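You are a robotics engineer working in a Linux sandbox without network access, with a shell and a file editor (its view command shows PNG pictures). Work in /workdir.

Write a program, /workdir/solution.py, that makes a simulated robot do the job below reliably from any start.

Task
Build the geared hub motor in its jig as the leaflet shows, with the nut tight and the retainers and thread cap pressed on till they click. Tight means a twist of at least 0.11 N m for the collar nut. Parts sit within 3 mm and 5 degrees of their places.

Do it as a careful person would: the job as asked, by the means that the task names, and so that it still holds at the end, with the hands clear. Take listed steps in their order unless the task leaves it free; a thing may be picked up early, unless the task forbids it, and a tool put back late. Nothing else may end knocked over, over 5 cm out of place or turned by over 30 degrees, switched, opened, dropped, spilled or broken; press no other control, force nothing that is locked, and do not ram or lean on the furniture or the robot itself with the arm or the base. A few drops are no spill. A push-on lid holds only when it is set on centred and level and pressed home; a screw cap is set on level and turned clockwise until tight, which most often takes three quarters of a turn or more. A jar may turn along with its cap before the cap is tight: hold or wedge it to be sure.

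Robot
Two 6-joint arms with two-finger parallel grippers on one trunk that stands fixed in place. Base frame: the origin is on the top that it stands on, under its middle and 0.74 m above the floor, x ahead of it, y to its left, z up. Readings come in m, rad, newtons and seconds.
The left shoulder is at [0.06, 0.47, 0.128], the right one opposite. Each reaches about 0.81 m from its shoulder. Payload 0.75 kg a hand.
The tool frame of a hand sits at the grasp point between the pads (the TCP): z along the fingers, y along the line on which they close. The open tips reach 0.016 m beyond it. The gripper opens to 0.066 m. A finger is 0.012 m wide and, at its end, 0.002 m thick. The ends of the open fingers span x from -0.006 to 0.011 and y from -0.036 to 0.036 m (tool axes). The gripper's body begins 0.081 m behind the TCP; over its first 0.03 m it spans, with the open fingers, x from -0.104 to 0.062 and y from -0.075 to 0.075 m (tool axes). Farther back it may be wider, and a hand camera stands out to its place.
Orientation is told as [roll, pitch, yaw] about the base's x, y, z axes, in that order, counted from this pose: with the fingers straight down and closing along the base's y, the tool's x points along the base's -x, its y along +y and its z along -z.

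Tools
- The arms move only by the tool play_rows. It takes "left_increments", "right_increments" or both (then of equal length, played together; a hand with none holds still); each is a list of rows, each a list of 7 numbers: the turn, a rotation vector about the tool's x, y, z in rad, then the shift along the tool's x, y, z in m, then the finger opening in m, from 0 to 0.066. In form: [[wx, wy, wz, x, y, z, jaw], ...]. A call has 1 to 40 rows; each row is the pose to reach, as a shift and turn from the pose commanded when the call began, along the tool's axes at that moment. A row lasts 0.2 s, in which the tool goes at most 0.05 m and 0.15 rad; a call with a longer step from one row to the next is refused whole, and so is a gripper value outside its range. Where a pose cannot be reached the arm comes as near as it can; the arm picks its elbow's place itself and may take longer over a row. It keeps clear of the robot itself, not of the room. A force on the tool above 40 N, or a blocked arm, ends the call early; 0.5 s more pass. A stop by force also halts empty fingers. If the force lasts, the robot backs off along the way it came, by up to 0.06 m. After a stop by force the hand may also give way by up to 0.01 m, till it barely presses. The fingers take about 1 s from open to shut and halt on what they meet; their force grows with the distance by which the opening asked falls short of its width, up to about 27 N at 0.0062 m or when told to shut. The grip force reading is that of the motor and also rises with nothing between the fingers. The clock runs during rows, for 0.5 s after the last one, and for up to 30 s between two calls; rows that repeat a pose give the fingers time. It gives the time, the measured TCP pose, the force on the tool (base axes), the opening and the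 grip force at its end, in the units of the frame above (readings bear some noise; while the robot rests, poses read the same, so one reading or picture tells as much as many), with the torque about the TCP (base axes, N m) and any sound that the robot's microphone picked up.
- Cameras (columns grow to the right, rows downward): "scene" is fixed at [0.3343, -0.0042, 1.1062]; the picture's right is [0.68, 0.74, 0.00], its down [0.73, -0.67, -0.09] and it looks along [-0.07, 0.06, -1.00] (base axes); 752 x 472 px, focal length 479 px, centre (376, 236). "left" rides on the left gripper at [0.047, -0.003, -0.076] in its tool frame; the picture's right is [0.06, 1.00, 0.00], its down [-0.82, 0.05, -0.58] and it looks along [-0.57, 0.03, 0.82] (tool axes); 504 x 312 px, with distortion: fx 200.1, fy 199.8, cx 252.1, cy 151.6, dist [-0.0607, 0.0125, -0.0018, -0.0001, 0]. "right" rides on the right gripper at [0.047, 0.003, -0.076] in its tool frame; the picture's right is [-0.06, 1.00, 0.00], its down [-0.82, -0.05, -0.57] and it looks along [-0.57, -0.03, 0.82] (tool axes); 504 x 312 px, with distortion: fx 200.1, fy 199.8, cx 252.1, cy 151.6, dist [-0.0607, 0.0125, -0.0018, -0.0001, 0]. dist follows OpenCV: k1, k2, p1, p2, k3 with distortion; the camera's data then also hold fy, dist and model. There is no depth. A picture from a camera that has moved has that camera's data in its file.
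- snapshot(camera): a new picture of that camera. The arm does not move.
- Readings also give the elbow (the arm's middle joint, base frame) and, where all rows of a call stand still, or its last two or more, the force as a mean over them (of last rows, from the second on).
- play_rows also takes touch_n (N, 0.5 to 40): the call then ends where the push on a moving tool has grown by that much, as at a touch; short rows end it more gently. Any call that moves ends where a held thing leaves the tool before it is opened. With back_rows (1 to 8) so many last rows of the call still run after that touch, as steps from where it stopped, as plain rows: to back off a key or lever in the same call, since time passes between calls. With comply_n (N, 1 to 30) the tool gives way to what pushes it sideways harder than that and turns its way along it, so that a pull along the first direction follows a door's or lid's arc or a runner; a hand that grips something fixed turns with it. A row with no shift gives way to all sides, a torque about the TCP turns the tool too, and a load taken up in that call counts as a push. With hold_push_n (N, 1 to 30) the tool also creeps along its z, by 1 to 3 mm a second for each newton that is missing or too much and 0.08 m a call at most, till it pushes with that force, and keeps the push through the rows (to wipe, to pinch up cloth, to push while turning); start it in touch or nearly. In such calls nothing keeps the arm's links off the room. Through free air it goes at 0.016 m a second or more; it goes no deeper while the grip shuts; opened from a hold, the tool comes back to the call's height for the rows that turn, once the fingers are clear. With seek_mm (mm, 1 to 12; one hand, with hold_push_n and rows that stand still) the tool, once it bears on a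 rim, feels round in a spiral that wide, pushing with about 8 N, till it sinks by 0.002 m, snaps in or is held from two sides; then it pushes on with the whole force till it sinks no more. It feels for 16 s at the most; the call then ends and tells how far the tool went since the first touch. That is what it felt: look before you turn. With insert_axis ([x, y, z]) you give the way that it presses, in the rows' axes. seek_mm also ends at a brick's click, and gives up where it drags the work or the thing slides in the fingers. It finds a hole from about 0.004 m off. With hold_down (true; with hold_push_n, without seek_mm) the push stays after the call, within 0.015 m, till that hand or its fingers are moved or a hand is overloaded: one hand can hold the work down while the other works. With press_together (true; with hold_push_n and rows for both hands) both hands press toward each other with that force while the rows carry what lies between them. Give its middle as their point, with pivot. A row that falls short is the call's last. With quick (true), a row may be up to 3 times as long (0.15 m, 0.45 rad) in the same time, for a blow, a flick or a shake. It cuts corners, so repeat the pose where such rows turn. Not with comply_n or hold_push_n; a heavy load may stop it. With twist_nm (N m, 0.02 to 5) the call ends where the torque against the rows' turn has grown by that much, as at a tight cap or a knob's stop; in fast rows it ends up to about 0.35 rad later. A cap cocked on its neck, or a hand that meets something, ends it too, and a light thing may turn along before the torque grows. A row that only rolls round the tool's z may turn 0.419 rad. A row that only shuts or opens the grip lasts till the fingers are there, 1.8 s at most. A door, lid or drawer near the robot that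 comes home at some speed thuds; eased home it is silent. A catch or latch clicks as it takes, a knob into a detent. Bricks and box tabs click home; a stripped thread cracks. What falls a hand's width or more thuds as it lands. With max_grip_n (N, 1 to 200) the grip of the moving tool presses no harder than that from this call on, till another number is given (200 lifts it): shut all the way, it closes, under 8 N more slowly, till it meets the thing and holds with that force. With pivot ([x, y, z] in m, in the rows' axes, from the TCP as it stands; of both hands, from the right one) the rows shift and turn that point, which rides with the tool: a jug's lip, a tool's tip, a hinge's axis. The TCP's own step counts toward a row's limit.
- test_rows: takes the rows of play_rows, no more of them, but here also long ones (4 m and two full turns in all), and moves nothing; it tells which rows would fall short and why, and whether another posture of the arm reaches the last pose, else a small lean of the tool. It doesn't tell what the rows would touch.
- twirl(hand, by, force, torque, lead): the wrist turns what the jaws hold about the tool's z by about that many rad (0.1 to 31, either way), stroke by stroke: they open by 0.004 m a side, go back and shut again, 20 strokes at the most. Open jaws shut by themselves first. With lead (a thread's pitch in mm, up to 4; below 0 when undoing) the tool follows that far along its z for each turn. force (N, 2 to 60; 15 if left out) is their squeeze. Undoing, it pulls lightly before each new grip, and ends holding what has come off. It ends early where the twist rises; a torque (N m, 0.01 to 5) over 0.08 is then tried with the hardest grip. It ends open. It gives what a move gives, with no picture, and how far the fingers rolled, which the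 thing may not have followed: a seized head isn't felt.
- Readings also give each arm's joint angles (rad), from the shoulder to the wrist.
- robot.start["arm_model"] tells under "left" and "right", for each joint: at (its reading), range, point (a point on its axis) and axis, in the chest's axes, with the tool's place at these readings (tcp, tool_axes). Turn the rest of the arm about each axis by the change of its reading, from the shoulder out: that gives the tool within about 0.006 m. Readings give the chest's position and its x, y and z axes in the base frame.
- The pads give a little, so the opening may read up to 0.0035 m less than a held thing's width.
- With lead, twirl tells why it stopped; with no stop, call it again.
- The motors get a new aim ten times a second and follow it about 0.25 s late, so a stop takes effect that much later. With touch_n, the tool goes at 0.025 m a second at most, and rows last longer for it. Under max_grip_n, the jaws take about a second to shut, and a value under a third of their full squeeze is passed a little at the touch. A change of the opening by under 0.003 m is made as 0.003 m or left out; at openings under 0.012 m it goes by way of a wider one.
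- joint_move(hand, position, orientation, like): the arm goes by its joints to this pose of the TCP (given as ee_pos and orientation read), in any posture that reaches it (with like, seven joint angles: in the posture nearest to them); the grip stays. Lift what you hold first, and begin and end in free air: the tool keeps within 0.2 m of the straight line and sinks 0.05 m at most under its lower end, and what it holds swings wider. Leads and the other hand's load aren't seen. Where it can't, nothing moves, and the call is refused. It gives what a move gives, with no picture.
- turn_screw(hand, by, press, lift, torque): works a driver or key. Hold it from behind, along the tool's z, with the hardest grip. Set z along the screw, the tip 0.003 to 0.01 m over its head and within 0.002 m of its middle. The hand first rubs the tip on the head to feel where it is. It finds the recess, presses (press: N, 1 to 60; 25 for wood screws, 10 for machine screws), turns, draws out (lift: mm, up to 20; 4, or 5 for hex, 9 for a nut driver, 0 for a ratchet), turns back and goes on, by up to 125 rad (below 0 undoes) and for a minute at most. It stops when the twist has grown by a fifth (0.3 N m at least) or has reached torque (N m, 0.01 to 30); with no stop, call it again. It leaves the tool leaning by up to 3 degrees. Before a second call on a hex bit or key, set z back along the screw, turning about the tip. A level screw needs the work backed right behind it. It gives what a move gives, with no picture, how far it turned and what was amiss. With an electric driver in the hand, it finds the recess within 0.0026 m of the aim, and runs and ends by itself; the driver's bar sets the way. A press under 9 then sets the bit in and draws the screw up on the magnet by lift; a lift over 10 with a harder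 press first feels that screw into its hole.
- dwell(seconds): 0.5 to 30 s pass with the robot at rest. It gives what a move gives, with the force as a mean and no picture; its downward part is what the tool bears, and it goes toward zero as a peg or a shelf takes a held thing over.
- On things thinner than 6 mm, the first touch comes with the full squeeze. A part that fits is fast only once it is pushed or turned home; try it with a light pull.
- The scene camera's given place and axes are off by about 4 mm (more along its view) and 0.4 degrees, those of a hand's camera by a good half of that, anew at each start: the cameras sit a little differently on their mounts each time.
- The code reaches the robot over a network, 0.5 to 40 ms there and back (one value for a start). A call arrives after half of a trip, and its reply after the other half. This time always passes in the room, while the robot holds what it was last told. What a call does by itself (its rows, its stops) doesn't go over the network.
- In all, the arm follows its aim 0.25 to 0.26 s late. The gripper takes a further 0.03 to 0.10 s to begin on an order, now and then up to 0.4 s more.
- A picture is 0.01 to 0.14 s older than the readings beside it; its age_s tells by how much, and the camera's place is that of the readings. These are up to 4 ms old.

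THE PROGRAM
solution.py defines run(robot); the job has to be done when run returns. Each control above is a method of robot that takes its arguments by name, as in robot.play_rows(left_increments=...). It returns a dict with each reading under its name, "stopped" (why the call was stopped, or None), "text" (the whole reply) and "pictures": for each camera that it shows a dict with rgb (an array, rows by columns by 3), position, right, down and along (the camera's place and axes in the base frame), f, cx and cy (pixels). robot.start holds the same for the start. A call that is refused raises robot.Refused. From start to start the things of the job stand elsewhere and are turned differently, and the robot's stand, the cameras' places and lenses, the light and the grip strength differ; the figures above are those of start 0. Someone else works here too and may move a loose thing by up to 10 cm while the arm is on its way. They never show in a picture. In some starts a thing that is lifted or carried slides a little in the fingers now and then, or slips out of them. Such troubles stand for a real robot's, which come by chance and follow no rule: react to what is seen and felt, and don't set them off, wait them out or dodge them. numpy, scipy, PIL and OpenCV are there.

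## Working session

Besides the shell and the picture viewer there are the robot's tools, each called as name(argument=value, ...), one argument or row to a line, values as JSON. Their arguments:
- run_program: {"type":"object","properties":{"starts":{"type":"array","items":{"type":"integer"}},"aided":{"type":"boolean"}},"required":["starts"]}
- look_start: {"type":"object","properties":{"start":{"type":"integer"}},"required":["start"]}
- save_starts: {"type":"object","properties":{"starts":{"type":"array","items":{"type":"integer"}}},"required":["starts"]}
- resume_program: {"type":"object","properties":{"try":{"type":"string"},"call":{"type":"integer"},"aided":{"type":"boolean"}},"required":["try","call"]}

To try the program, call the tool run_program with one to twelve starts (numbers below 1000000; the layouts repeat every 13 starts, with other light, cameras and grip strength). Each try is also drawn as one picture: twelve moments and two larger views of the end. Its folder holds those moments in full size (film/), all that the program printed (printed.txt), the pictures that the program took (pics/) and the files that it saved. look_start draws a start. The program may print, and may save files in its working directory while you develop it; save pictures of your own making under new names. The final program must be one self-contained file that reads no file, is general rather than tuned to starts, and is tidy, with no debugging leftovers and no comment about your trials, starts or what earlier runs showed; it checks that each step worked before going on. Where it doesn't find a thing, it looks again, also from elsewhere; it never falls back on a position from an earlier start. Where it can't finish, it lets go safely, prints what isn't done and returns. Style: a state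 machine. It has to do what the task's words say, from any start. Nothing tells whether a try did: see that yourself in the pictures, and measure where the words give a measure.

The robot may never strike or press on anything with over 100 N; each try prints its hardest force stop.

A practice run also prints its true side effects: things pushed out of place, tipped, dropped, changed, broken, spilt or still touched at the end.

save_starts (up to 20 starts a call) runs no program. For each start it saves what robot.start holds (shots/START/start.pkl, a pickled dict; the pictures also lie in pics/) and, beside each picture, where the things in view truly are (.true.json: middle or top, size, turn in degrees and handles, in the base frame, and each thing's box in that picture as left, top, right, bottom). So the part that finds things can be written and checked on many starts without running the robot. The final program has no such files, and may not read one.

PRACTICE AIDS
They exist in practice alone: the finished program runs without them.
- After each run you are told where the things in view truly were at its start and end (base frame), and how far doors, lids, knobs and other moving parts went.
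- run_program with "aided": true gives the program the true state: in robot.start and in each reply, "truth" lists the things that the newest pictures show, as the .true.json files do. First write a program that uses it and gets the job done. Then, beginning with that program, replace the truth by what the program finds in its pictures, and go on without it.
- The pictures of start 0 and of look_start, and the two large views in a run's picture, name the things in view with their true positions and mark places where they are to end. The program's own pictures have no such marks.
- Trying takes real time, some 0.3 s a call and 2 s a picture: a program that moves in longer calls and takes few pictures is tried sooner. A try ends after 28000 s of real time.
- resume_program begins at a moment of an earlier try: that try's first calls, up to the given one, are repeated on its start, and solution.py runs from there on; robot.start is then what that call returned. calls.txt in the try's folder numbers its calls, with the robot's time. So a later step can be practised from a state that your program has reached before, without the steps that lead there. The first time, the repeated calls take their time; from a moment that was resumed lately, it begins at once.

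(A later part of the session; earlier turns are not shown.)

```bash
cd /workdir && cat src/50_arm.py src/60_job.py
```

```text
# ---------------------------------------------------------------- moving an arm

OPEN = 0.066
FRICTION_BAND = np.array([2.1, 10.5, 7.5, 2.5, 3.5, 2.2]) * 1e-3
JOINT_LAG = np.array([0, -6, 0, 0, 9, 0]) * 1e-3
JOINT_SAG = np.array([0, -1.8, -5.5, -2, -4.5, 0]) * 1e-3
START_SAG = np.array([0, 0, 10, 0, 0, 0]) * MM
JOINT_STIFFNESS = np.array([150, 250, 190, 55, 100, 20])
HEAVY_JOINTS = np.array([0, 1, 1, 0, 0, 0])
ROW_SHIFT, ROW_TURN = 0.035, 0.11
GENTLE_STRIDE = 2.2 * MM
ARM_SPAN = 0.606
WRIST = np.array([0, 0, -0.2])
SAFE_GAP = 9 * MM
WAIST_GAP = 0.125
BENCH_FRONT = 0.33
NO_LOAD = np.zeros((0, 4))


class Setback(Exception):
    """A step did not work as planned."""


def strides(a, b, shift, twist):
    """How many steps of a given shift and turn lie between two poses."""
    step = b.minus(a)
    return max(np.linalg.norm(step[:3]) / shift, np.linalg.norm(step[3:]) / twist)


def way_length(a, b):
    """About how far the hand's parts move between two stances."""
    return np.linalg.norm((b - a) * [0.5, 1, 1, 0.15, 0.15, 0.15]) + 0.15 * abs((b - a)[[0, 3]].sum())


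def find_way(start, end, allowed, leans):
    """Stances from start to end with only allowed ones between them, or None. Two trees grow if no simple way is free."""

    def free(a, b):
        knots = np.linspace(a, b, int(way_length(a, b) / 0.012) + 3)[1:]
        return all(allowed(knot) for knot in knots[np.argsort(np.arange(len(knots))[::-1] % 5, kind="stable")])

    def branch(tree, index):
        return [] if index < 0 else [tree[index][0], *branch(tree, tree[index][1])]

    def grow(tree, target, limit):
        index = int(np.argmin([way_length(node, target) for node, _ in tree]))
        base = tree[index][0]
        count = int(way_length(base, target) / 0.04) + 1
        for n in range(1, min(count, limit) + 1):
            node = base + (target - base) * n / count
            if not free(tree[index][0], node):
                return index, False
            tree.append((node, index))
            index = len(tree) - 1
        return index, count <= limit

    def shortened(way):
        skip = next(n for n in range(len(way) - 1, 0, -1) if n == 1 or free(way[0], way[n]))
        return [way[0], *(shortened(way[skip:]) if skip < len(way) - 1 else way[-1:])]

    if free(start, end):
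        return [start, end]
    for lift in np.arange(0, 0.09, 0.02):
        top = max(start[2], end[2]) + lift
        way = [start, *(np.r_[stance[:2], top, stance[3:]] for stance in (start, end) if stance[2] < top), end]
        if all(map(free, way, way[1:])):
            return shortened(way)
    chance = np.random.default_rng(0)
    low, high = np.minimum(start, end), np.maximum(start, end)
    trees = [(start, -1)], [(end, -1)]
    for attempt in range(600):
        spread = min(0.3 + attempt / 100, 2)
        target = chance.uniform(np.r_[low[:5] - spread * np.array([0.3, 0.15, 0, 0.5, 0]), min(low[5], *leans)],
                                np.r_[high[:5] + spread * np.array([0.3, 0.05, 0.12, 0.5, 0]), max(high[5], *leans)])
        side = attempt % 2
        tips = {side: grow(trees[side], target, 4)[0]}
        tips[1 - side], met = grow(trees[1 - side], trees[side][tips[side]][0], 99)
        if met:
            return shortened(shortened(branch(trees[1], tips[1])[::-1] + branch(trees[0], tips[0])[1:])[::-1])
    return None


class Slack:
    """How far each joint rests from its aim: a sag, a lag and a band of friction to either side (a Kalman filter)."""

    def __init__(self, model):
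        self.model = model
        self.state = np.c_[JOINT_LAG, FRICTION_BAND]
        self.doubt = np.tile(np.diag([4e-3, 1e-3]) ** 2, (6, 1, 1))

    def lead(self, q, side=0):
        return JOINT_SAG * self.model.weight_torques(q) + self.state[:, 0] + side * self.state[:, 1]

    def learn(self, q, lead, side, travel):
        self.doubt[:, 0, 0] += 1e-3 ** 2 + (0.005 * travel) ** 2
        self.doubt[:, 1, 1] += (0.0005 * travel) ** 2
        surprise = lead - self.lead(q, side)
        for joint in np.flatnonzero(side):
            mix = np.array([1, side[joint]])
            gain = self.doubt[joint] @ mix / (mix @ self.doubt[joint] @ mix + 2e-3 ** 2)
            self.state[joint] += gain * surprise[joint]
            self.doubt[joint] -= np.outer(gain, mix @ self.doubt[joint])
        self.state[:, 1] = np.clip(self.state[:, 1], 0.5 * FRICTION_BAND, 2 * FRICTION_BAND)


class Arm:
    """One arm with its gripper and camera. Goals are true poses of the hand."""

    def __init__(self, robot, hand):
        self.robot, self.hand = robot, hand
        self.sounds = []
        self.model = ArmModel(robot.start, hand)
        self.shoulder = self.model.points[1]
        self.note(robot.start)
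        self.model.mount = self.read.inverse() @ View(robot.start["pictures"][hand]).read
        self.model.fingers = self.model.mount.inverse()
        hanging = self.read.moved(START_SAG + np.r_[0, 0, 0, 0.017 * np.cross(heading(self.bearing(self.read.p)), UP)])
        self.aim = self.model.solve(hanging, self.q)[0]
        self.slack, self.side = Slack(self.model), np.zeros(6)
        self.jaw = OPEN
        self.load = NO_LOAD
        self.bench_colour = None

    def note(self, reply):
        self.reply = {key: value for key, value in reply.items() if key != "pictures"}
        angles = reply[self.hand + "_orientation"]
        self.read = Pose(reply[self.hand + "_ee_pos"], Rotation.from_euler("xyz", angles).as_matrix() @ FINGERS_DOWN)
        self.q = self.model.solve(self.read, np.array(reply[self.hand + "_joint angles"])[JOINTS])[0]
        self.width = reply[self.hand + "_gripper_width"]
        self.force, self.torque = (np.array(reply[self.hand + name]) for name in ("_ft_force", "_wrist_torque"))
        if reply.get("heard"):
            self.sounds.append(str(reply["heard"]))

    @property
    def pose(self):
        return self.model.true_hand(self.q)

    def bearing(self, point):
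        return np.arctan2(point[1] - self.shoulder[1], point[0] - self.shoulder[0])

    def joints_for(self, goal, near=None):
        return self.model.solve(goal, self.q if near is None else near, self.model.true_hand)[0]

    def spans(self, goal, slack=1.0):
        return 0.16 < np.linalg.norm(goal.apply(WRIST) - self.shoulder) < ARM_SPAN - slack * 0.011

    def posture(self, goal, posts, slack=1.0):
        """Rough joint angles for a pose, if they keep some slack to the arm's limits and its links off the posts."""
        if not self.spans(goal, slack):
            return None
        q, elbow, wrist = self.model.rough_joints(goal)
        low, high = self.model.limits.T
        if (q < low + slack * 0.08).any() or (q > high - slack * 0.08).any() or q[4] < 0.2 + slack * 0.2 or abs(q[3]) > 2:
            return None
        links = np.vstack([np.linspace(elbow, wrist, 9), np.linspace(self.shoulder, elbow, 9)[4:]])
        return q if gaps(balls(links - elbow, 0.036), Pose(elbow), posts).min() > slack * 4 * MM else None

    def waist_gap(self, pose):
        """How far the hand keeps from the axis of its own arm's foot."""
        cloud = hand_balls(OPEN)
        points = pose.apply(cloud[:, :3]) - at_height(self.shoulder, 0)
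        beside = (points[:, 2] > 0.035) & (points[:, 2] < 0.2)
        return (np.hypot(*points[beside, :2].T) - cloud[beside, 3]).min(initial=1)

    def rows(self, aims):
        origin = self.model.forward(self.aim).inverse()
        steps = [origin @ self.model.forward(aim) for aim in aims]
        return {self.hand + "_increments": [[*turn_of(step.R).tolist(), *step.p.tolist(), float(self.jaw)] for step in steps]}

    def may_go(self, goal):
        """Whether the robot would let the hand go to a nearby pose."""
        return "every row is in reach" in self.robot.test_rows(**self.rows([self.joints_for(goal)]))["text"]

    def play(self, aims, **options):
        """Send joint aims as rows."""
        path = [self.aim]
        for aim in aims:
            count = int(strides(self.model.forward(path[-1]), self.model.forward(aim), 0.046, 0.14)) + 1
            path += list(np.linspace(path[-1], aim, count + 1)[1:])
        for first in range(1, len(path), 40):
            self.note(self.robot.play_rows(**self.rows(path[first:first + 40]), **options))
            self.aim = path[first:first + 40][-1]
            if self.reply["stopped"]:
                self.aim = self.q
                raise Setback(f"the {self.hand} arm was stopped: {self.reply['stopped']}")
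            if "out of reach" in self.reply["text"]:
                self.aim = self.q + self.slack.lead(self.q)
                raise Setback(f"the {self.hand} arm fell short")

    def follow(self, path, learn=True):
        """Run through joint angles, aiming beyond each joint's friction in the way that it goes."""
        start, last, side, aims = self.q, self.q, 0.5 * np.sign(self.side) * HEAVY_JOINTS, []
        for q in path:
            moving = np.abs(q - last) > 5e-4
            side, last = np.where(moving, np.sign(q - last), side), np.where(moving, q, last)
            aims.append(q + self.slack.lead(q, side))
        self.side = side
        self.play(aims)
        if learn:
            self.slack.learn(self.q, self.aim - self.q, np.trunc(side), np.abs(self.q - start).max())

    def line(self, goal, stride=0.015, learn=True):
        """Go to a pose on a straight line, by a stride a row."""
        start, path = self.pose, [self.q]
        step = goal.minus(start)
        count = int(strides(start, goal, stride, ROW_TURN)) + 1
        for n in range(1, count + 1):
            path.append(self.joints_for(start.moved(step * n / count), path[-1]))
        self.follow(path[1:], learn)

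    def rise(self, by):
        self.line(raised(self.pose, by), 0.01, learn=False)

    def settle(self, goal, point=TIP, across=0.6 * MM, height=2 * MM, tries=3):
        """Bring a point of the hand to its place in the goal; the wrist takes up small misses."""
        for _ in range(tries):
            pose = self.pose
            miss = np.r_[goal.apply(point) - pose.apply(point), goal.minus(pose)[3:]]
            coarse = abs(miss[2]) > height or np.linalg.norm(miss[3:5]) > 0.9 * DEG
            if not coarse and np.linalg.norm(miss[:2]) < across:
                break
            weight = 1 / np.array([0.1 * MM, 0.1 * MM, 0.5 * MM, 0.4 * DEG, 0.4 * DEG, 1 * DEG])
            free = np.array([1, coarse, coarse, 1, 1, 1])
            J = weight[:, None] * self.model.jacobian(self.q, self.read.apply(point)) * free
            self.follow([self.q + np.linalg.solve(J.T @ J + 1e3 * np.eye(6), J.T @ (weight * miss))])

    def bear(self, goal, point=TIP, force=0.0, fix=0.0):
        """Aim down at a pose, with a force on a point of the hand beyond what the joints' friction takes."""
        q = self.joints_for(goal)
        J = self.model.jacobian(q, self.model.forward(q).apply(point))
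        self.side = np.sign(np.linalg.solve(J, [0, 0, -1, 0, 0, 0])) * HEAVY_JOINTS
        aim = q + self.slack.lead(q, self.side) + fix - J[2] * force / JOINT_STIFFNESS
        self.play([*np.linspace(self.aim, aim, 3 + int(strides(self.pose, goal, 4 * MM, 1)))[1:], aim])

    def ease(self):
        """Stay where the hand is, without pushing."""
        self.bear(raised(self.pose, 0.5 * MM))

    def feed(self, track, point, floor, stride, most, least=0.0):
        """Take a point of the hand down a track, which gives the hand's pose for each of its heights.

        The push grows only where the hand stalls: up to most on the way, and up to least on the floor. A sound ends it.
        """
        force, fix, stalls, heard = 0.0, np.zeros(6), 0, len(self.sounds)
        for _ in range(60):
            pose = self.pose
            z, push = pose.apply(point)[2], max(self.force[2], force - 6, 0)
            down = z < floor + 0.8 * MM
            if len(self.sounds) > heard or (down and push >= least) or (stalls > 1 and push >= most):
                break
            miss = np.r_[track(z).apply(point) - pose.apply(point), track(z).minus(pose)[3:]]
            fix = 0.7 * fix + 0.4 * np.linalg.solve(self.model.jacobian(self.q, self.read.apply(point)), miss)
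            step = min(GENTLE_STRIDE if stalls else stride, max(z - floor, 0) + 1 * MM)
            force += 3.5 * (down or stalls > 1)
            self.bear(track(z - step), point, force, fix)
            progress = z - self.pose.apply(point)[2]
            stalls = stalls + 1 if progress < max(step / 4, 0.5 * MM) else 0
            force = max(0, force - 700 * max(progress - step, 0))

    def spin(self, by):
        """Turn the hand clockwise, as seen from above, by its last joint alone."""
        step = -np.sign(self.model.jacobian(self.q)[5, 5]) * np.eye(6)[5]
        self.play(self.aim + np.outer(np.linspace(0, by, int(abs(by) / 0.13) + 2)[1:], step))

    def stance(self, pose):
        """A pose as the fingertips' bearing, distance and height, and the hand's twist, roll and lean."""
        tip = pose.apply(TIP)
        azimuth, roll, pitch = Rotation.from_matrix(pose.R @ FINGERS_DOWN).as_euler("ZXY")
        bearing = self.bearing(tip)
        return np.array([bearing, np.linalg.norm((tip - self.shoulder)[:2]), tip[2], wrap(azimuth - bearing), roll, -pitch])

    def pose_at(self, stance):
        bearing, distance, z, twist, roll, lean = stance
        return hand_at(at_height(self.shoulder + distance * heading(bearing), z), attitude(bearing + twist, lean, roll))

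    def gate(self, pose, cloud, posts):
        """The nearby pose by which a tight spot is best entered or left."""
        best, first = pose, gaps(cloud, pose, posts).min()
        if first < 1.5 * SAFE_GAP:
            ways = [UP] + [unit(heading(azimuth_of(pose) + a) + rise * UP) for a in np.arange(12) * 30 * DEG for rise in (0, 1)]
            rated = []
            for way in ways:
                rooms = np.array([gaps(cloud, pose.moved(way * far), posts).min() for far in np.linspace(0.008, 0.048, 6)])
                if rooms.min() > min(first - 1 * MM, SAFE_GAP) and rooms[-1] > first:
                    rated.append((np.minimum(rooms, 2 * SAFE_GAP) @ [1, 1, 1, 1, 1, 5], pose.moved(way * 0.048)))
            rated.sort(key=lambda entry: -entry[0])
            best = next((gate for _, gate in rated if self.posture(gate, posts, 0.5) is not None), pose)
        return best

    def travel(self, goal, posts, pace=1.0):
        """Go to a pose by a way that keeps clear of the posts and keeps a held part upright."""
        cloud = np.vstack([hand_balls(round(max(self.width, self.jaw), 3)), self.load])

        def allowed(stance):
            pose = self.pose_at(stance)
            return (pose.p[0] < farthest and self.posture(pose, posts, 0.1) is not None
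                    and gaps(cloud, pose, posts).min() > least and self.waist_gap(pose) > closest)

        if strides(self.pose, goal, 0.008, 0.03) < 1:
            return self.line(goal)
        leaving, entrance = self.gate(self.pose, cloud, posts), self.gate(goal, cloud, posts)
        least = min(SAFE_GAP, *(gaps(cloud, pose, posts).min() - 1 * MM for pose in (leaving, entrance)))
        closest = min(WAIST_GAP, *(self.waist_gap(pose) - 1 * MM for pose in (leaving, entrance)))
        farthest = max(BENCH_FRONT, leaving.p[0], entrance.p[0]) + 0.01 if len(self.load) else np.inf
        start, end = self.stance(leaving), self.stance(entrance)
        way = find_way(start, end, allowed, start[5:] if len(self.load) else (-10 * DEG, 30 * DEG))
        if way is None:
            raise Setback(f"no free way for the {self.hand} arm")
        path = [self.q]
        for a, b in zip([self.stance(self.pose), *way], way):
            count = int(way_length(a, b) / ROW_SHIFT / pace) + 4 if way_length(a, b) > 1 * MM else 1
            for share in (1 - np.cos(np.linspace(0, np.pi, count)[1:])) / 2:
                path.append(self.joints_for(self.pose_at(a + share * (b - a)), path[-1]))
        self.follow(path[1:] + path[-1:])
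        if entrance is not goal:
            self.line(goal, 0.01)

    def grip(self, jaw, force=200):
        self.jaw = jaw
        self.play([self.aim] * 2, max_grip_n=force)

    def snapshot(self):
        view = View(self.robot.snapshot(camera=self.hand)["pictures"][self.hand])
        view.hand, view.width = self.hand, self.width
        view.q = self.model.solve(view.read @ self.model.mount.inverse(), self.q)[0]
        view.pose = self.model.true_camera(view.q)
        cover_fingers(view, view.pose @ self.model.fingers, self.width)
        bench = view.rgb[bench_mask(view.rgb) > 0]
        if len(bench) > 10000 or self.bench_colour is None:
            self.bench_colour = np.median(bench, 0)
        view.bench_colour = self.bench_colour
        return view


# ---------------------------------------------------------------- the job (mm and degrees)

@dataclass(frozen=True)
class Grip:
    """How a kind of part is held."""
    width: float                # between the pads
    height: float               # of the fingertips over the part's underside
    spare: float = 14           # by which the jaws open further
    leans: tuple = (0, 10, -10, 20, -20, 30, -30, 40, -40)
    offset: float = 0           # of the fingertips from the part's axis
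    roll: float = 0
    heel: float = 0             # by which the part sits behind the middle of the fingertips
    lift: float = 40
    force: float = 200
    facets: int = 15            # the turns at which the jaws can take it
    period: int = 15            # the turns at which it fits its seat
    prod: float = 19            # opening with which the fingertips press on it


GRIPS = {
    "drive cover": Grip(41, 11.5, spare=20, prod=36),
    "bearing": Grip(32, 4),
    "axle": Grip(12, 160, spare=30, period=90, prod=4),
    "carrier": Grip(16, 24, leans=(40, 30, 50, -40, -30), period=120, prod=30),
    "gear": Grip(35, 3, spare=12, leans=(10, 20, 0, 30, -10, 40, -20, -30)),
    "retainer": Grip(14, 3, leans=(10, 20, 0, 30, -10, 40, -20, -30, 50), prod=0),
    "bell": Grip(6, 36, spare=16, offset=42, lift=50, prod=4),
    "stator": Grip(26, 25),
    "shell": Grip(14.5, 64.8, spare=32, leans=(0, 10, -10), offset=50.4, roll=25, prod=4),
    "top cover": Grip(42, 7.5, spare=20, prod=36),
    "seal": Grip(36, 1.5, force=9),
    "spacer": Grip(20, 2, prod=16),
    "washer": Grip(30, -1),
    "nut": Grip(20.2, 4, heel=3, facets=60, prod=16),
    "cap": Grip(18, 3, prod=4),
}


class Fastening(enum.Enum):
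    NONE = enum.auto()
    CLICK = enum.auto()
    THREAD = enum.auto()


@dataclass(frozen=True)
class Step:
    """One part's way onto its base, as heights of its underside."""
    kind: str
    base: str
    entry: float                # where it meets what guides it
    let_go: float               # how far the hand takes it
    started: float              # from where on it may be let go
    seat: float
    fastening: Fastening = Fastening.NONE


AXLE_FOOT, AXLE_TOP, PEG_TOP = 12, 198, 35
THREAD_PITCH = 1.2 * MM
TIGHT = 0.19

STEPS = [
    Step("drive cover", "jig", 44, 40, 42, 40),
    Step("bearing", "drive cover", 58, 54, 56.7, 50),
    Step("axle", "bearing", 60, AXLE_FOOT, 16, AXLE_FOOT),
    Step("carrier", "axle", AXLE_TOP, 63, 68, 63),
    *[Step("gear", "carrier", 92, 73, 80, 73)] * 3,
    *[Step("retainer", "carrier", 92, 86.5, 88, 84.5, Fastening.CLICK)] * 3,
    Step("bell", "axle", AXLE_TOP, 73, 77, 73),
    Step("stator", "axle", AXLE_TOP, 100.5, 106, 100.5),
    Step("shell", "axle", AXLE_TOP, 56.5, 61, 45.5),
    Step("top cover", "axle", AXLE_TOP, 133.4, 136, 133.4),
    Step("bearing", "axle", AXLE_TOP, 191, 196.8, 139.4),
    Step("seal", "axle", AXLE_TOP, 191, 196.8, 149.4),
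    Step("spacer", "axle", AXLE_TOP, 160, 192, 158.6),
    Step("washer", "axle", AXLE_TOP, 174, 192, 172.7),
    Step("nut", "axle", AXLE_TOP, 183.6, 190, 176.6, Fastening.THREAD),
    Step("cap", "axle", AXLE_TOP, 191.5, 194, 190.3, Fastening.CLICK),
]

# The things to find, large ones first: their number, the turn after which their outline repeats, and their looks on each rest.
STOCK = {
    "jig": (1, 90, [("jig", 0)]),
    "bell": (1, 0, [("bell", 8), ("bell", 0)]),
    "drive cover": (1, 0, [("drive cover", 0)]),
    "top cover": (1, 0, [("top cover", 0)]),
    "carrier": (1, 120, [("carrier", 0)]),
    "stator": (1, 0, [("stator", 0)]),
    "axle": (1, 0, []),
    "shell": (1, 20, [("shell", 0)]),
    "gear": (3, 0, [("gear", 0)]),
    "bearing": (2, 0, [("bearing", 0)]),
    "washer": (1, 0, [("washer on stand", 14), ("washer", 0)]),
    "seal": (1, 0, [("seal", 0)]),
    "nut": (1, 60, [("nut", 0)]),
    "spacer": (1, 0, [("spacer", 0)]),
    "cap": (1, 0, [("cap", 0)]),
    "retainer": (3, 0, [("retainer", 0)]),
}
HOLDER_SPAN, HOLDER_TOP = 0.085, 8


class Status(enum.Enum):
    LOOSE = enum.auto()
    HELD = enum.auto()
    ASTRAY = enum.auto()
    FITTED = enum.auto()


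class Part:
    """A thing whose place is known."""

    def __init__(self, kind, pose):
        self.kind, self.pose, self.home = kind, pose, pose
        self.status = Status.FITTED if kind == "jig" else Status.LOOSE

    @property
    def shape(self):
        return SHAPES[self.kind]

    @property
    def top(self):
        return self.pose.apply(UP * self.shape.height)

    @property
    def stand(self):
        """The part's pose, set upright about the place where it is gripped."""
        rise = UP * GRIPS[self.kind].height * MM
        return upright(self.pose.apply(rise) - rise, yaw_of(self.pose))

    def pins(self):
        return [self.pose @ Pose(at_height(pin * MM, 0)) for pin in PINS] if self.kind == "carrier" else []

    def pin_posts(self):
        return [post(pin.p, pin.p[2] + PIN_TOP * MM, 4 * MM) for pin in self.pins()]

    def posts(self):
        return [post(self.pose.apply(UP * top), self.pose.p[2] + top, radius) for _, radius, _, top in self.shape.tubes] + self.pin_posts()

    def rest_posts(self):
        """The fixed things that belong to a part where it is first found."""
        point, yaw = self.pose.p, yaw_of(self.pose)
        if self.kind == "jig":
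            return [post(point, 0.013, 0.003, (0.073, 0.073), yaw)]
        if self.kind == "axle":
            return [post(point + 0.05 * heading(yaw), 0.008, 0.003, (0.083, 0.029), yaw), post(point, 0.034, 0.003, (0.011, 0.011), yaw),
                    post(point + HOLDER_SPAN * heading(yaw), 0.031, 0.009)]
        if self.kind == "washer" and point[2] > 0.007:
            return [post(point, 0.010, 0.034), post(point, 0.021, 0.006)]
        return []
```

```bash
cd /workdir && cat src/70_cell.py src/80_plan.py
```

```text
# ---------------------------------------------------------------- what is known of the bench, and how to learn more

# Survey poses of the right hand: x, y, z, azimuth and lean. The left hand takes their mirror images.
HIGH_VIEWS = [(0.36, -0.40, 0.24, 0, 10), (0.27, -0.27, 0.24, -80, 5), (0.33, -0.12, 0.24, 30, 5), (0.22, -0.10, 0.24, 20, -10),
              (0.20, -0.27, 0.24, 0, -15), (0.15, -0.24, 0.24, 90, 10), (0.17, -0.20, 0.24, 150, 10)]
LOW_VIEWS = [(0.20, -0.08, 0.15, 140, -5), (0.27, -0.02, 0.15, 90, 0), (0.30, -0.13, 0.17, 30, -25), (0.24, -0.33, 0.12, 80, -20),
             (0.25, -0.27, 0.14, 175, -10), (0.22, -0.40, 0.15, 170, 0), (0.33, -0.27, 0.14, -50, -10), (0.30, -0.40, 0.17, 10, -25)]
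PARKED = HIGH_VIEWS[0]
VIEW_GAP = 0.015
SIGHT_LINE = np.array([-np.sin(18 * DEG), 0, np.cos(18 * DEG)])
LEAST_LIKENESS, LEAST_SUPPORT = 0.6, 0.25


def survey_pose(hand, x, y, z, azimuth, lean):
    side = 1 if hand == "right" else -1
    return Pose([x, side * y, z], attitude(side * azimuth * DEG, lean * DEG))


def nearest_views(views, point, count=5):
    """The views that show a point largest and most from above."""
    seeing = [view for view in views if view.sees(point[None], 15)[0] and view.pose.p[2] > point[2]]
    return sorted(seeing, key=lambda view: np.linalg.norm(view.pose.p - point) ** 2 / (view.pose.p - point)[2])[:count]


def standing_freedom(part, shift):
    """How a part that stands on its rest may differ from a guess; the axle leans in its holder."""
    if part.kind == "axle":
        return freedom([shift / 2, shift / 2, 0], [1 * DEG, 1 * DEG, 0])
    if part.status is Status.ASTRAY:
        return freedom([shift / 2] * 3, [2 * DEG, 2 * DEG, 0])
    return freedom([shift, shift, 0], [0, 0, STOCK[part.kind][1] / 24 * DEG])


def likelier(usual, unusual):
    """The fit of the usual kind, unless the other one is clearly better."""
    return unusual if unusual.support > usual.support + 0.08 else usual


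class Cell:
    """The arms, the map of the bench and the parts on it."""

    def __init__(self, robot):
        self.arms = {hand: Arm(robot, hand) for hand in HANDS}
        self.bench = BenchMap({hand: arm.model for hand, arm in self.arms.items()})
        self.parts, self.rests, self.phantoms = [], {}, []

    def having(self, kind, *statuses):
        return [part for part in self.parts if part.kind == kind and (not statuses or part.status in statuses)]

    def missing(self):
        return [kind for kind, (count, *_) in STOCK.items() if len(self.having(kind)) < count]

    def posts(self, but=None):
        standing = [part for part in self.parts if part is not but and part.status is not Status.HELD]
        return np.array([*FIXED_POSTS, *itertools.chain(*self.rests.values(), *(part.posts() for part in standing))])

    def outline_of(self, *parts):
        """The visible outline of parts that move as one with the first of them."""
        riders = [(part, parts[0].pose.inverse() @ part.pose) for part in parts]
        others = [(other, other.pose) for other in self.parts
                  if other not in parts and np.linalg.norm((other.pose.p - parts[0].pose.p)[:2]) < 0.15]

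        def outline(view, pose):
            pieces = []
            for part, place in riders:
                own = part.shape.outline(view, pose @ place)
                pieces.append(Outline(place.apply(own.points), own.tangents @ place.R.T, own.contrasts))
            whole = Outline.join(pieces)
            for other, where in others + [(part, pose @ place) for part, place in riders if len(riders) > 1]:
                whole = whole.only(~other.shape.hides(where.local(pose.apply(whole.points)), where.local(view.pose.p)))
            return whole

        return outline

    # ---- looking

    def look(self, arm):
        view = arm.snapshot()
        if self.bench.views:
            self.bench.locate(view)
        return view

    def park(self, arm):
        arm.travel(survey_pose(arm.hand, *PARKED), self.posts())

    def make_way_for(self, arm):
        for other in self.arms.values():
            if other is not arm and np.linalg.norm(other.pose.p - survey_pose(other.hand, *PARKED).p) > 0.03:
                self.park(other)

    def can_view_from(self, arm, pose):
        posts = self.posts()
        return (arm.posture(pose, posts) is not None and gaps(hand_balls(OPEN), pose, posts).min() > VIEW_GAP
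                and arm.waist_gap(pose) > WAIST_GAP)

    def vantages(self, arm, point, distance, count):
        """Poses from which an arm's camera sees a point from different sides."""
        found = {}
        for swing in (-38, 38, 0, -70, 70, -110, 110, -150, 150):
            for lean, further in itertools.product((15, 25, 0, 35, 45, -15), (0, 0.02, 0.04)):
                R = attitude(arm.bearing(point) + swing * DEG, lean * DEG)
                pose = hand_at(point, R, CAMERA_ON_HAND + (distance + further) * SIGHT_LINE)
                if len(found) < count and self.can_view_from(arm, pose):
                    found[swing] = pose
                    break
        poses = [found[swing] for swing in sorted(found)]
        return min(poses, poses[::-1], key=lambda order: sum(strides(arm.pose, pose, 0.1, 1) for pose in order[:1]))

    def sight(self, point, distance, arm=None, count=2):
        """Views of a point, if possible with the given arm."""
        arms = sorted(self.arms.values(), key=lambda other: (other is not arm, np.linalg.norm(other.shoulder - point)))
        for arm in arms:
            poses = self.vantages(arm, point, distance, count)
            if len(poses) > 1:
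                self.make_way_for(arm)
                arm.jaw = OPEN
                return [self.view_from(arm, pose) for pose in poses]
        raise Setback("no arm can look there")

    def view_from(self, arm, pose):
        arm.travel(pose, self.posts())
        return self.look(arm)

    def sweep(self, stations, shift=(0, 0, 0)):
        """Views of the whole bench; each station is raised as far as the things below it need."""
        views = []
        for arm in self.arms.values():
            self.make_way_for(arm)
            arm.jaw = OPEN
            for station in stations:
                poses = (raised(survey_pose(arm.hand, *station).moved(shift), rise) for rise in np.arange(0, 0.11, 0.02))
                pose = next((pose for pose in poses if self.can_view_from(arm, pose)), None)
                if pose:
                    views.append(self.view_from(arm, pose))
        return views

    def calibrate(self, views):
        """Learn the map, the arms' errors and the fingers' places from the survey's views."""
        self.bench.calibrate(views)
        for arm in self.arms.values():
            own = [view for view in views if view.hand == arm.hand]
            arm.model.fingers, support = find_fingers(own, arm.model.mount, OPEN)
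            if support < LEAST_SUPPORT:
                raise Setback(f"the {arm.hand} camera does not show its fingers")

    # ---- taking stock

    def is_free(self, kind, point):
        """Whether a part could stand at a point."""
        taken = np.array([*FIXED_POSTS, *itertools.chain(*(part.posts() for part in self.parts))])
        return gaps_aside(point[0], point[1], taken).min() > 0.6 * SHAPES[kind].radius - 4 * MM

    def fit_standing(self, part, views):
        """Fit a part that stands on its rest within some millimetres of its known place."""
        period = STOCK[part.kind][1] * DEG
        guesses = [part.pose @ upright((0, 0, 0), yaw) for yaw in np.unique(np.arange(-6, 6) * period / 12)]
        return best_fit(views, self.outline_of(part), guesses, standing_freedom(part, 3 * MM))

    def likely_places(self, kind, tints):
        """Poses at which the colours suggest a part, with their likeness."""
        if kind == "axle":
            bells = [bell.pose.p for bell in self.having("bell", Status.LOOSE) if bell.pose.p[2] > 0]
            ways = [tints.palest_way(bell, 0.05, 0.115, HOLDER_TOP) for bell in bells]
            return [(upright(bell + HOLDER_SPAN * heading(way), way + np.pi), 1.0) for bell, way in zip(bells, ways)]
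        count, _, looks = STOCK[kind]
        return [(Pose(point), likeness) for look, base in looks for point, likeness in tints.places(look, base, count + 5)
                if likeness > LEAST_LIKENESS and self.is_free(kind, point)]

    def take_stock(self, views, low=BENCH_LOW, high=BENCH_HIGH):
        """Find the missing parts by their colours, and place them by their outlines."""
        tints = TintMap(views, low, high)
        for kind in self.missing():
            found = []
            for pose, likeness in self.likely_places(kind, tints):
                part = Part(kind, pose)
                near = nearest_views(views, part.top)
                if kind == "shell":
                    part.pose = best_fit(near, self.outline_of(part), [pose], freedom([0.02, 0.02, 0]), 4000).pose
                fit = self.fit_standing(part, near)
                if fit.support > LEAST_SUPPORT:
                    doubt = 0.3 * sum(np.linalg.norm(fit.pose.p - point) < 0.01 for point in self.phantoms)
                    found.append((likeness + fit.support - doubt, Part(kind, fit.pose)))
            for _, part in sorted(found, key=lambda entry: -entry[0]):
                if kind in self.missing() and self.is_free(kind, part.pose.p):
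                    self.parts.append(part)
                    self.rests.setdefault(kind, part.rest_posts())

    def recount(self, views):
        self.parts, self.rests = [], {}
        self.take_stock(views)

    # ---- following the parts

    def fit_held(self, part, hand, view):
        """Fit a part that hangs in the fingers, where it may have swung or slid."""
        lever, roll = part.pose.p - hand.apply(TIP - [0, 0, 0.004]), (3 if GRIPS[part.kind].offset else 1) * DEG
        kept = freedom([0.5 * MM, 0.2 * MM, 0.5 * MM], [roll, 3 * DEG, 1 * DEG], hand.R, lever)
        slid = freedom([3 * MM, 0.2 * MM, 3 * MM], [roll, 10 * DEG, 1 * DEG], hand.R, lever)
        return likelier(best_fit([view], part.shape.outline, [part.pose], kept),
                        best_fit([view], part.shape.outline, [part.pose], slid, 3000))

    def fit_seated(self, part, guesses, views):
        """Fit a part that was let go on its way to its seat, where it may have caught and tilted."""
        outline, spin = self.outline_of(part), min(STOCK[part.kind][1] / 6, 5) * DEG
        tilt = 1.7 * MM / np.hypot(part.shape.radius, part.shape.height / 2)
        level = best_fit(views, outline, guesses, freedom([1 * MM, 1 * MM, 2 * MM], [1 * DEG, 1 * DEG, spin]))
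        cocked = freedom([1.5 * MM, 1.5 * MM, 2.5 * MM], [tilt, tilt, spin], lever=-UP * part.shape.height / 2)
        return likelier(level, best_fit(views, outline, [level.pose, guesses[-1]], cocked, 3000))

    def follow(self, parts, views, loose, turns=(0,)):
        """Fit parts that move as one, and move them if the views support it."""
        fit = best_fit(views, self.outline_of(*parts), [parts[0].pose @ upright((0, 0, 0), angle) for angle in turns], loose)
        if fit.support > LEAST_SUPPORT:
            change = fit.pose @ parts[0].pose.inverse()
            for part in parts:
                part.pose = change @ part.pose
        return fit

    def follow_axle(self, views):
        """The axle has some play in the jig, and all that is on it leans with it."""
        for axle in self.having("axle", Status.FITTED):
            before = axle.pose
            self.follow([axle], views, freedom([0.3 * MM, 0.3 * MM, 0], [0.6 * DEG, 0.6 * DEG, 0]))
            for part in self.parts:
                if part.status is Status.FITTED and part is not axle and part.pose.p[2] > 0.06:
                    part.pose = axle.pose @ before.inverse() @ part.pose

    def follow_carrier(self, views):
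        """The carrier turns freely on the axle, with all that is on its pins."""
        parts = [part for kind in ("carrier", "gear", "retainer") for part in self.having(kind, Status.FITTED)]
        self.follow(parts, views, freedom([0.7 * MM, 0.7 * MM, 0], [0, 0, 5 * DEG]), np.arange(-48, 49, 16) * DEG)


# ---------------------------------------------------------------- choosing an arm and a grip

TURNS = np.arange(0, 360, 15)
HOVER = 12 * MM
NUT_AXIS = np.array([1.0, -0.4, 16]) * MM
SPOTS = level_grid((0.14, -0.38), (0.35, 0.39), 0.04, 0.0).reshape(-1, 3)


@dataclass
class Seat:
    """Where a step takes a part: a frame that rides on its base, with z along the way in."""
    step: Step
    base: Part
    place: Pose

    @property
    def pose(self):
        return self.base.pose @ self.place

    def at(self, z):
        """The frame on the seat's axis at a height."""
        return self.pose @ Pose(UP * (z - self.pose.p[2]))

    def miss(self, point):
        """How far a point lies from the seat's axis."""
        return np.linalg.norm(self.pose.local(point)[:2])


@dataclass
class Plan:
    """A way to take a part to a seat: the part's pose in the hand, and its turn on the seat."""
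    merit: float
    arm: Arm
    part: Part
    hold: Pose
    seat: Seat
    spin: float

    @property
    def grasp(self):
        return self.part.stand @ self.hold.inverse()

    def hand(self, z, twist=0.0):
        """The hand's pose that has the part's underside at a height on the seat's axis."""
        return self.seat.at(z) @ upright((0, 0, 0), self.spin + twist) @ self.hold.inverse()


def opening(kind):
    return min(OPEN, (GRIPS[kind].width + GRIPS[kind].spare) * MM)


def holds_of(part):
    """The poses in the hand to try for a part, each with a cost: by lean, and by side if it is gripped by its wall."""
    grip = GRIPS[part.kind]
    height = max(grip.height * MM, 1.2 * MM - part.pose.p[2])
    for lean, side in itertools.product(grip.leans, (1, -1) if grip.offset else (1,)):
        tips = np.array([0, side * grip.offset * MM, height + TIP[0] * abs(np.sin(lean * DEG))])
        hand = hand_at(tips, attitude(0, lean * DEG, -side * grip.roll * DEG), TIP - [grip.heel * MM, 0, 0])
        yield hand.inverse(), 0.015 * abs(lean - grip.leans[0])


def merit_of(arm, poses, posts, width):
    """How well an arm can take its hand through poses: room for the hand, and an easy posture. Minus infinity if it cannot."""
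    if not all(arm.spans(pose) for pose in poses):
        return -np.inf
    cloud = hand_balls(width)
    margin = 1.2 * MM + 0.045 * np.linalg.norm(cloud[:, [0, 2]] - TIP[[0, 2]], axis=1)
    rooms = np.full(len(cloud), 2.0)
    for pose in poses[::-1]:
        rooms = np.minimum(rooms, gaps(cloud, pose, posts) / margin)
        if rooms.min() < 0.7:
            return -np.inf
    postures = [arm.posture(pose, posts) for pose in (poses[0], poses[-1])]
    waist = arm.waist_gap(poses[-1])
    if any(q is None for q in postures) or waist < 0.1:
        return -np.inf
    q = postures[0]
    stretch = np.linalg.norm(poses[0].apply(WRIST) - arm.shoulder)
    strain = (0.1 * abs(q[5]) + 0.25 * abs(q[3]) + 0.6 * max(0.9 - q[4], 0)
              + 40 * max(WAIST_GAP - waist, 0) + 15 * max(stretch - 0.57, 0))
    return 0.7 * (rooms.min() + rooms[cloud[:, 2] < 0.009].min()) - strain


class Planner:
    """Chooses arms, grips and turns from what the cell knows."""

    def __init__(self, cell):
        self.cell = cell
        self.barred = []

    def merits(self, arm, hold, frames, posts, width, every=15):
        """For each turn of a held part about its axis, the merit of taking it through some frames."""
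        merits = np.full(len(TURNS), -np.inf)
        for n in np.flatnonzero(TURNS % every == 0):
            poses = [frame @ upright((0, 0, 0), TURNS[n] * DEG) @ hold.inverse() for frame in frames]
            merits[n] = merit_of(arm, poses, posts, width) - sum(strides(poses[-1], pose, 0.03, 35 * DEG) < 1 for pose in self.barred)
        return merits

    def seats(self, step):
        """The free seats of a step."""
        base = self.cell.having(step.base, Status.FITTED)[-1]
        if step.base == "carrier":
            filled = [part.pose.p for part in self.cell.having(step.kind, Status.FITTED)]
            frames = [pin for pin in base.pins() if all(np.linalg.norm((pin.p - point)[:2]) > 0.02 for point in filled)]
        elif step.kind == "axle":
            frames = [upright(base.pose.p, yaw_of(self.cell.having("jig")[0].pose))]
        elif step.kind == "carrier":
            gears = np.mean([gear.pose.p for gear in self.cell.having("gear")], 0)
            arm = min(self.cell.arms.values(), key=lambda arm: np.linalg.norm(arm.shoulder - gears))
            frames = [base.pose @ upright((0, 0, 0), arm.bearing(base.pose.p) + np.pi - yaw_of(base.pose))]
        else:
            frames = [base.pose]
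        return [Seat(step, base, base.pose.inverse() @ frame @ Pose(UP * (step.seat * MM - frame.p[2]))) for frame in frames]

    def lift(self, part):
        """How far a part has to rise to be free."""
        on_axle = any(np.linalg.norm(axle.pose.local(part.pose.p)[:2]) < 0.01 for axle in self.cell.having("axle", Status.FITTED))
        return max(GRIPS[part.kind].lift * MM, on_axle * (AXLE_TOP * MM + HOVER - part.pose.p[2]))

    def takes(self, arm, hold, part):
        posts = np.array([*self.cell.posts(part), *part.pin_posts()])
        frames = [raised(part.stand, self.lift(part)), part.stand]
        return self.merits(arm, hold, frames, posts, opening(part.kind), GRIPS[part.kind].facets)

    def puts(self, arm, hold, seat):
        heights = np.linspace(seat.step.entry * MM + HOVER, seat.step.let_go * MM, 3)
        return self.merits(arm, hold, [seat.at(z) for z in heights], self.cell.posts(), opening(seat.step.kind))

    def plans(self, parts, seats):
        """The best plan, if there is one, for each pair of a part and a seat."""
        best, keyed = {}, (TURNS[:, None] - TURNS) % GRIPS[parts[0].kind].period == 0
        for arm, (hold, cost) in itertools.product(self.cell.arms.values(), holds_of(parts[0])):
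            takes = [self.takes(arm, hold, part) for part in parts]
            if np.max(takes) == -np.inf:
                continue
            puts = [self.puts(arm, hold, seat) for seat in seats]
            for (i, take), (j, put) in itertools.product(enumerate(takes), enumerate(puts)):
                merits = np.where(keyed, np.minimum(take[:, None], put) + 0.3 * (take[:, None] + put) - cost, -np.inf)
                a, b = TURNS[list(np.unravel_index(merits.argmax(), merits.shape))] * DEG
                if merits.max() > (best[i, j].merit if (i, j) in best else -np.inf):
                    best[i, j] = Plan(merits.max(), arm, parts[i], hold @ upright((0, 0, 0), -a), seats[j], b - a)
        return best

    def direct(self, step):
        """The plan for a step. Where there are several parts and seats, the hardest pair of their best matching goes first."""
        parts, seats = self.cell.having(step.kind, Status.LOOSE), self.seats(step)
        best = self.plans(parts, seats)
        places = np.arange(max(len(parts), len(seats))) % len(seats)
        matchings = [sorted((best[pair] for pair in enumerate(order) if pair in best), key=lambda plan: plan.merit)
                     for order in itertools.permutations(places)]
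        chosen = max(matchings, key=lambda plans: (len(plans), sum(-np.exp(-plan.merit) for plan in plans)))
        return chosen[0] if chosen else None

    def detour(self, step, part, held=None):
        """A plan that sets a part down where it can be taken to its seat from: at its home, or on a free spot."""
        jig, posts = self.cell.having("jig")[0], self.cell.posts(part)
        room = gaps_aside(*SPOTS[:, :2].T, posts).min(0) - part.shape.radius
        spots = sorted(SPOTS[room > 0.02], key=lambda spot: np.linalg.norm(spot - part.pose.p) + np.linalg.norm(spot - jig.pose.p))
        for spot in [part.home, *(upright(spot, yaw_of(part.home)) for spot in spots if part.kind != "axle")]:
            z = spot.p[2] / MM
            seat = Seat(Step(part.kind, "bench", PEG_TOP if z > 1 else z, z, z + 3, z), jig, jig.pose.inverse() @ spot)
            if held:
                plan = Plan(0, held.arm, part, held.hold, seat, 0.0)
                plan = plan if self.turn_anew(plan) else None
            else:
                plan = self.plans([part], [seat]).get((0, 0))
            if plan and self.plans([Part(part.kind, spot)], self.seats(step)):
                return plan
        return None

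    def turn_anew(self, plan):
        """Choose the held part's turn on its seat again, for the hold that it now has."""
        merits = self.puts(plan.arm, plan.hold @ upright((0, 0, 0), -plan.spin), plan.seat)
        merits = np.where(TURNS % GRIPS[plan.part.kind].period == 0, merits + 0.5 * (TURNS == 0), -np.inf)
        plan.spin += TURNS[merits.argmax()] * DEG
        return merits.max() > -np.inf

    def prod(self, part, floor, clear):
        """An arm, the part's top as a frame, and that frame in the hand whose fingertips press on it."""
        grip, options = GRIPS[part.kind], []
        frames = [Pose(at_height(part.top, z)) for z in (clear, (clear + floor) / 2, floor)]
        posts = np.array([row for row in self.cell.posts(part) if row[2] > floor + 1 * MM or np.linalg.norm(row[:2] - part.top[:2]) > 0.07])
        for arm, lean in itertools.product(self.cell.arms.values(), (0, 10, -10, 20, -20, 30)):
            hold = hand_at(np.array([0, grip.offset * MM, 0]), attitude(0, lean * DEG), TIP + [TIP[0] * np.sign(lean), 0, 0]).inverse()
            for angle, merit in zip(TURNS, self.merits(arm, hold, frames, posts, grip.prod * MM)):
                turned = hold @ upright((0, 0, 0), -angle * DEG)
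                options.append((merit - 0.03 * abs(lean) - 0.05 * strides(arm.pose, frames[0] @ turned.inverse(), 0.05, 1), arm, turned))
        merit, arm, hold = max(options, key=lambda option: option[0])
        if merit == -np.inf:
            raise Setback(f"no arm can press on the {part.kind}")
        self.barred.append(frames[-1] @ hold.inverse())
        return arm, hold

    def wrench(self, nut):
        """The arm that can best stand upright over the nut."""
        def merit(arm):
            poses = [hand_at(nut.top + UP * rise, attitude(arm.bearing(nut.top)), NUT_AXIS) for rise in (0.015, -0.008)]
            return merit_of(arm, poses, self.cell.posts(nut), opening("nut"))

        arm = max(self.cell.arms.values(), key=merit)
        if merit(arm) == -np.inf:
            raise Setback("no arm can stand upright over the nut")
        return arm
```

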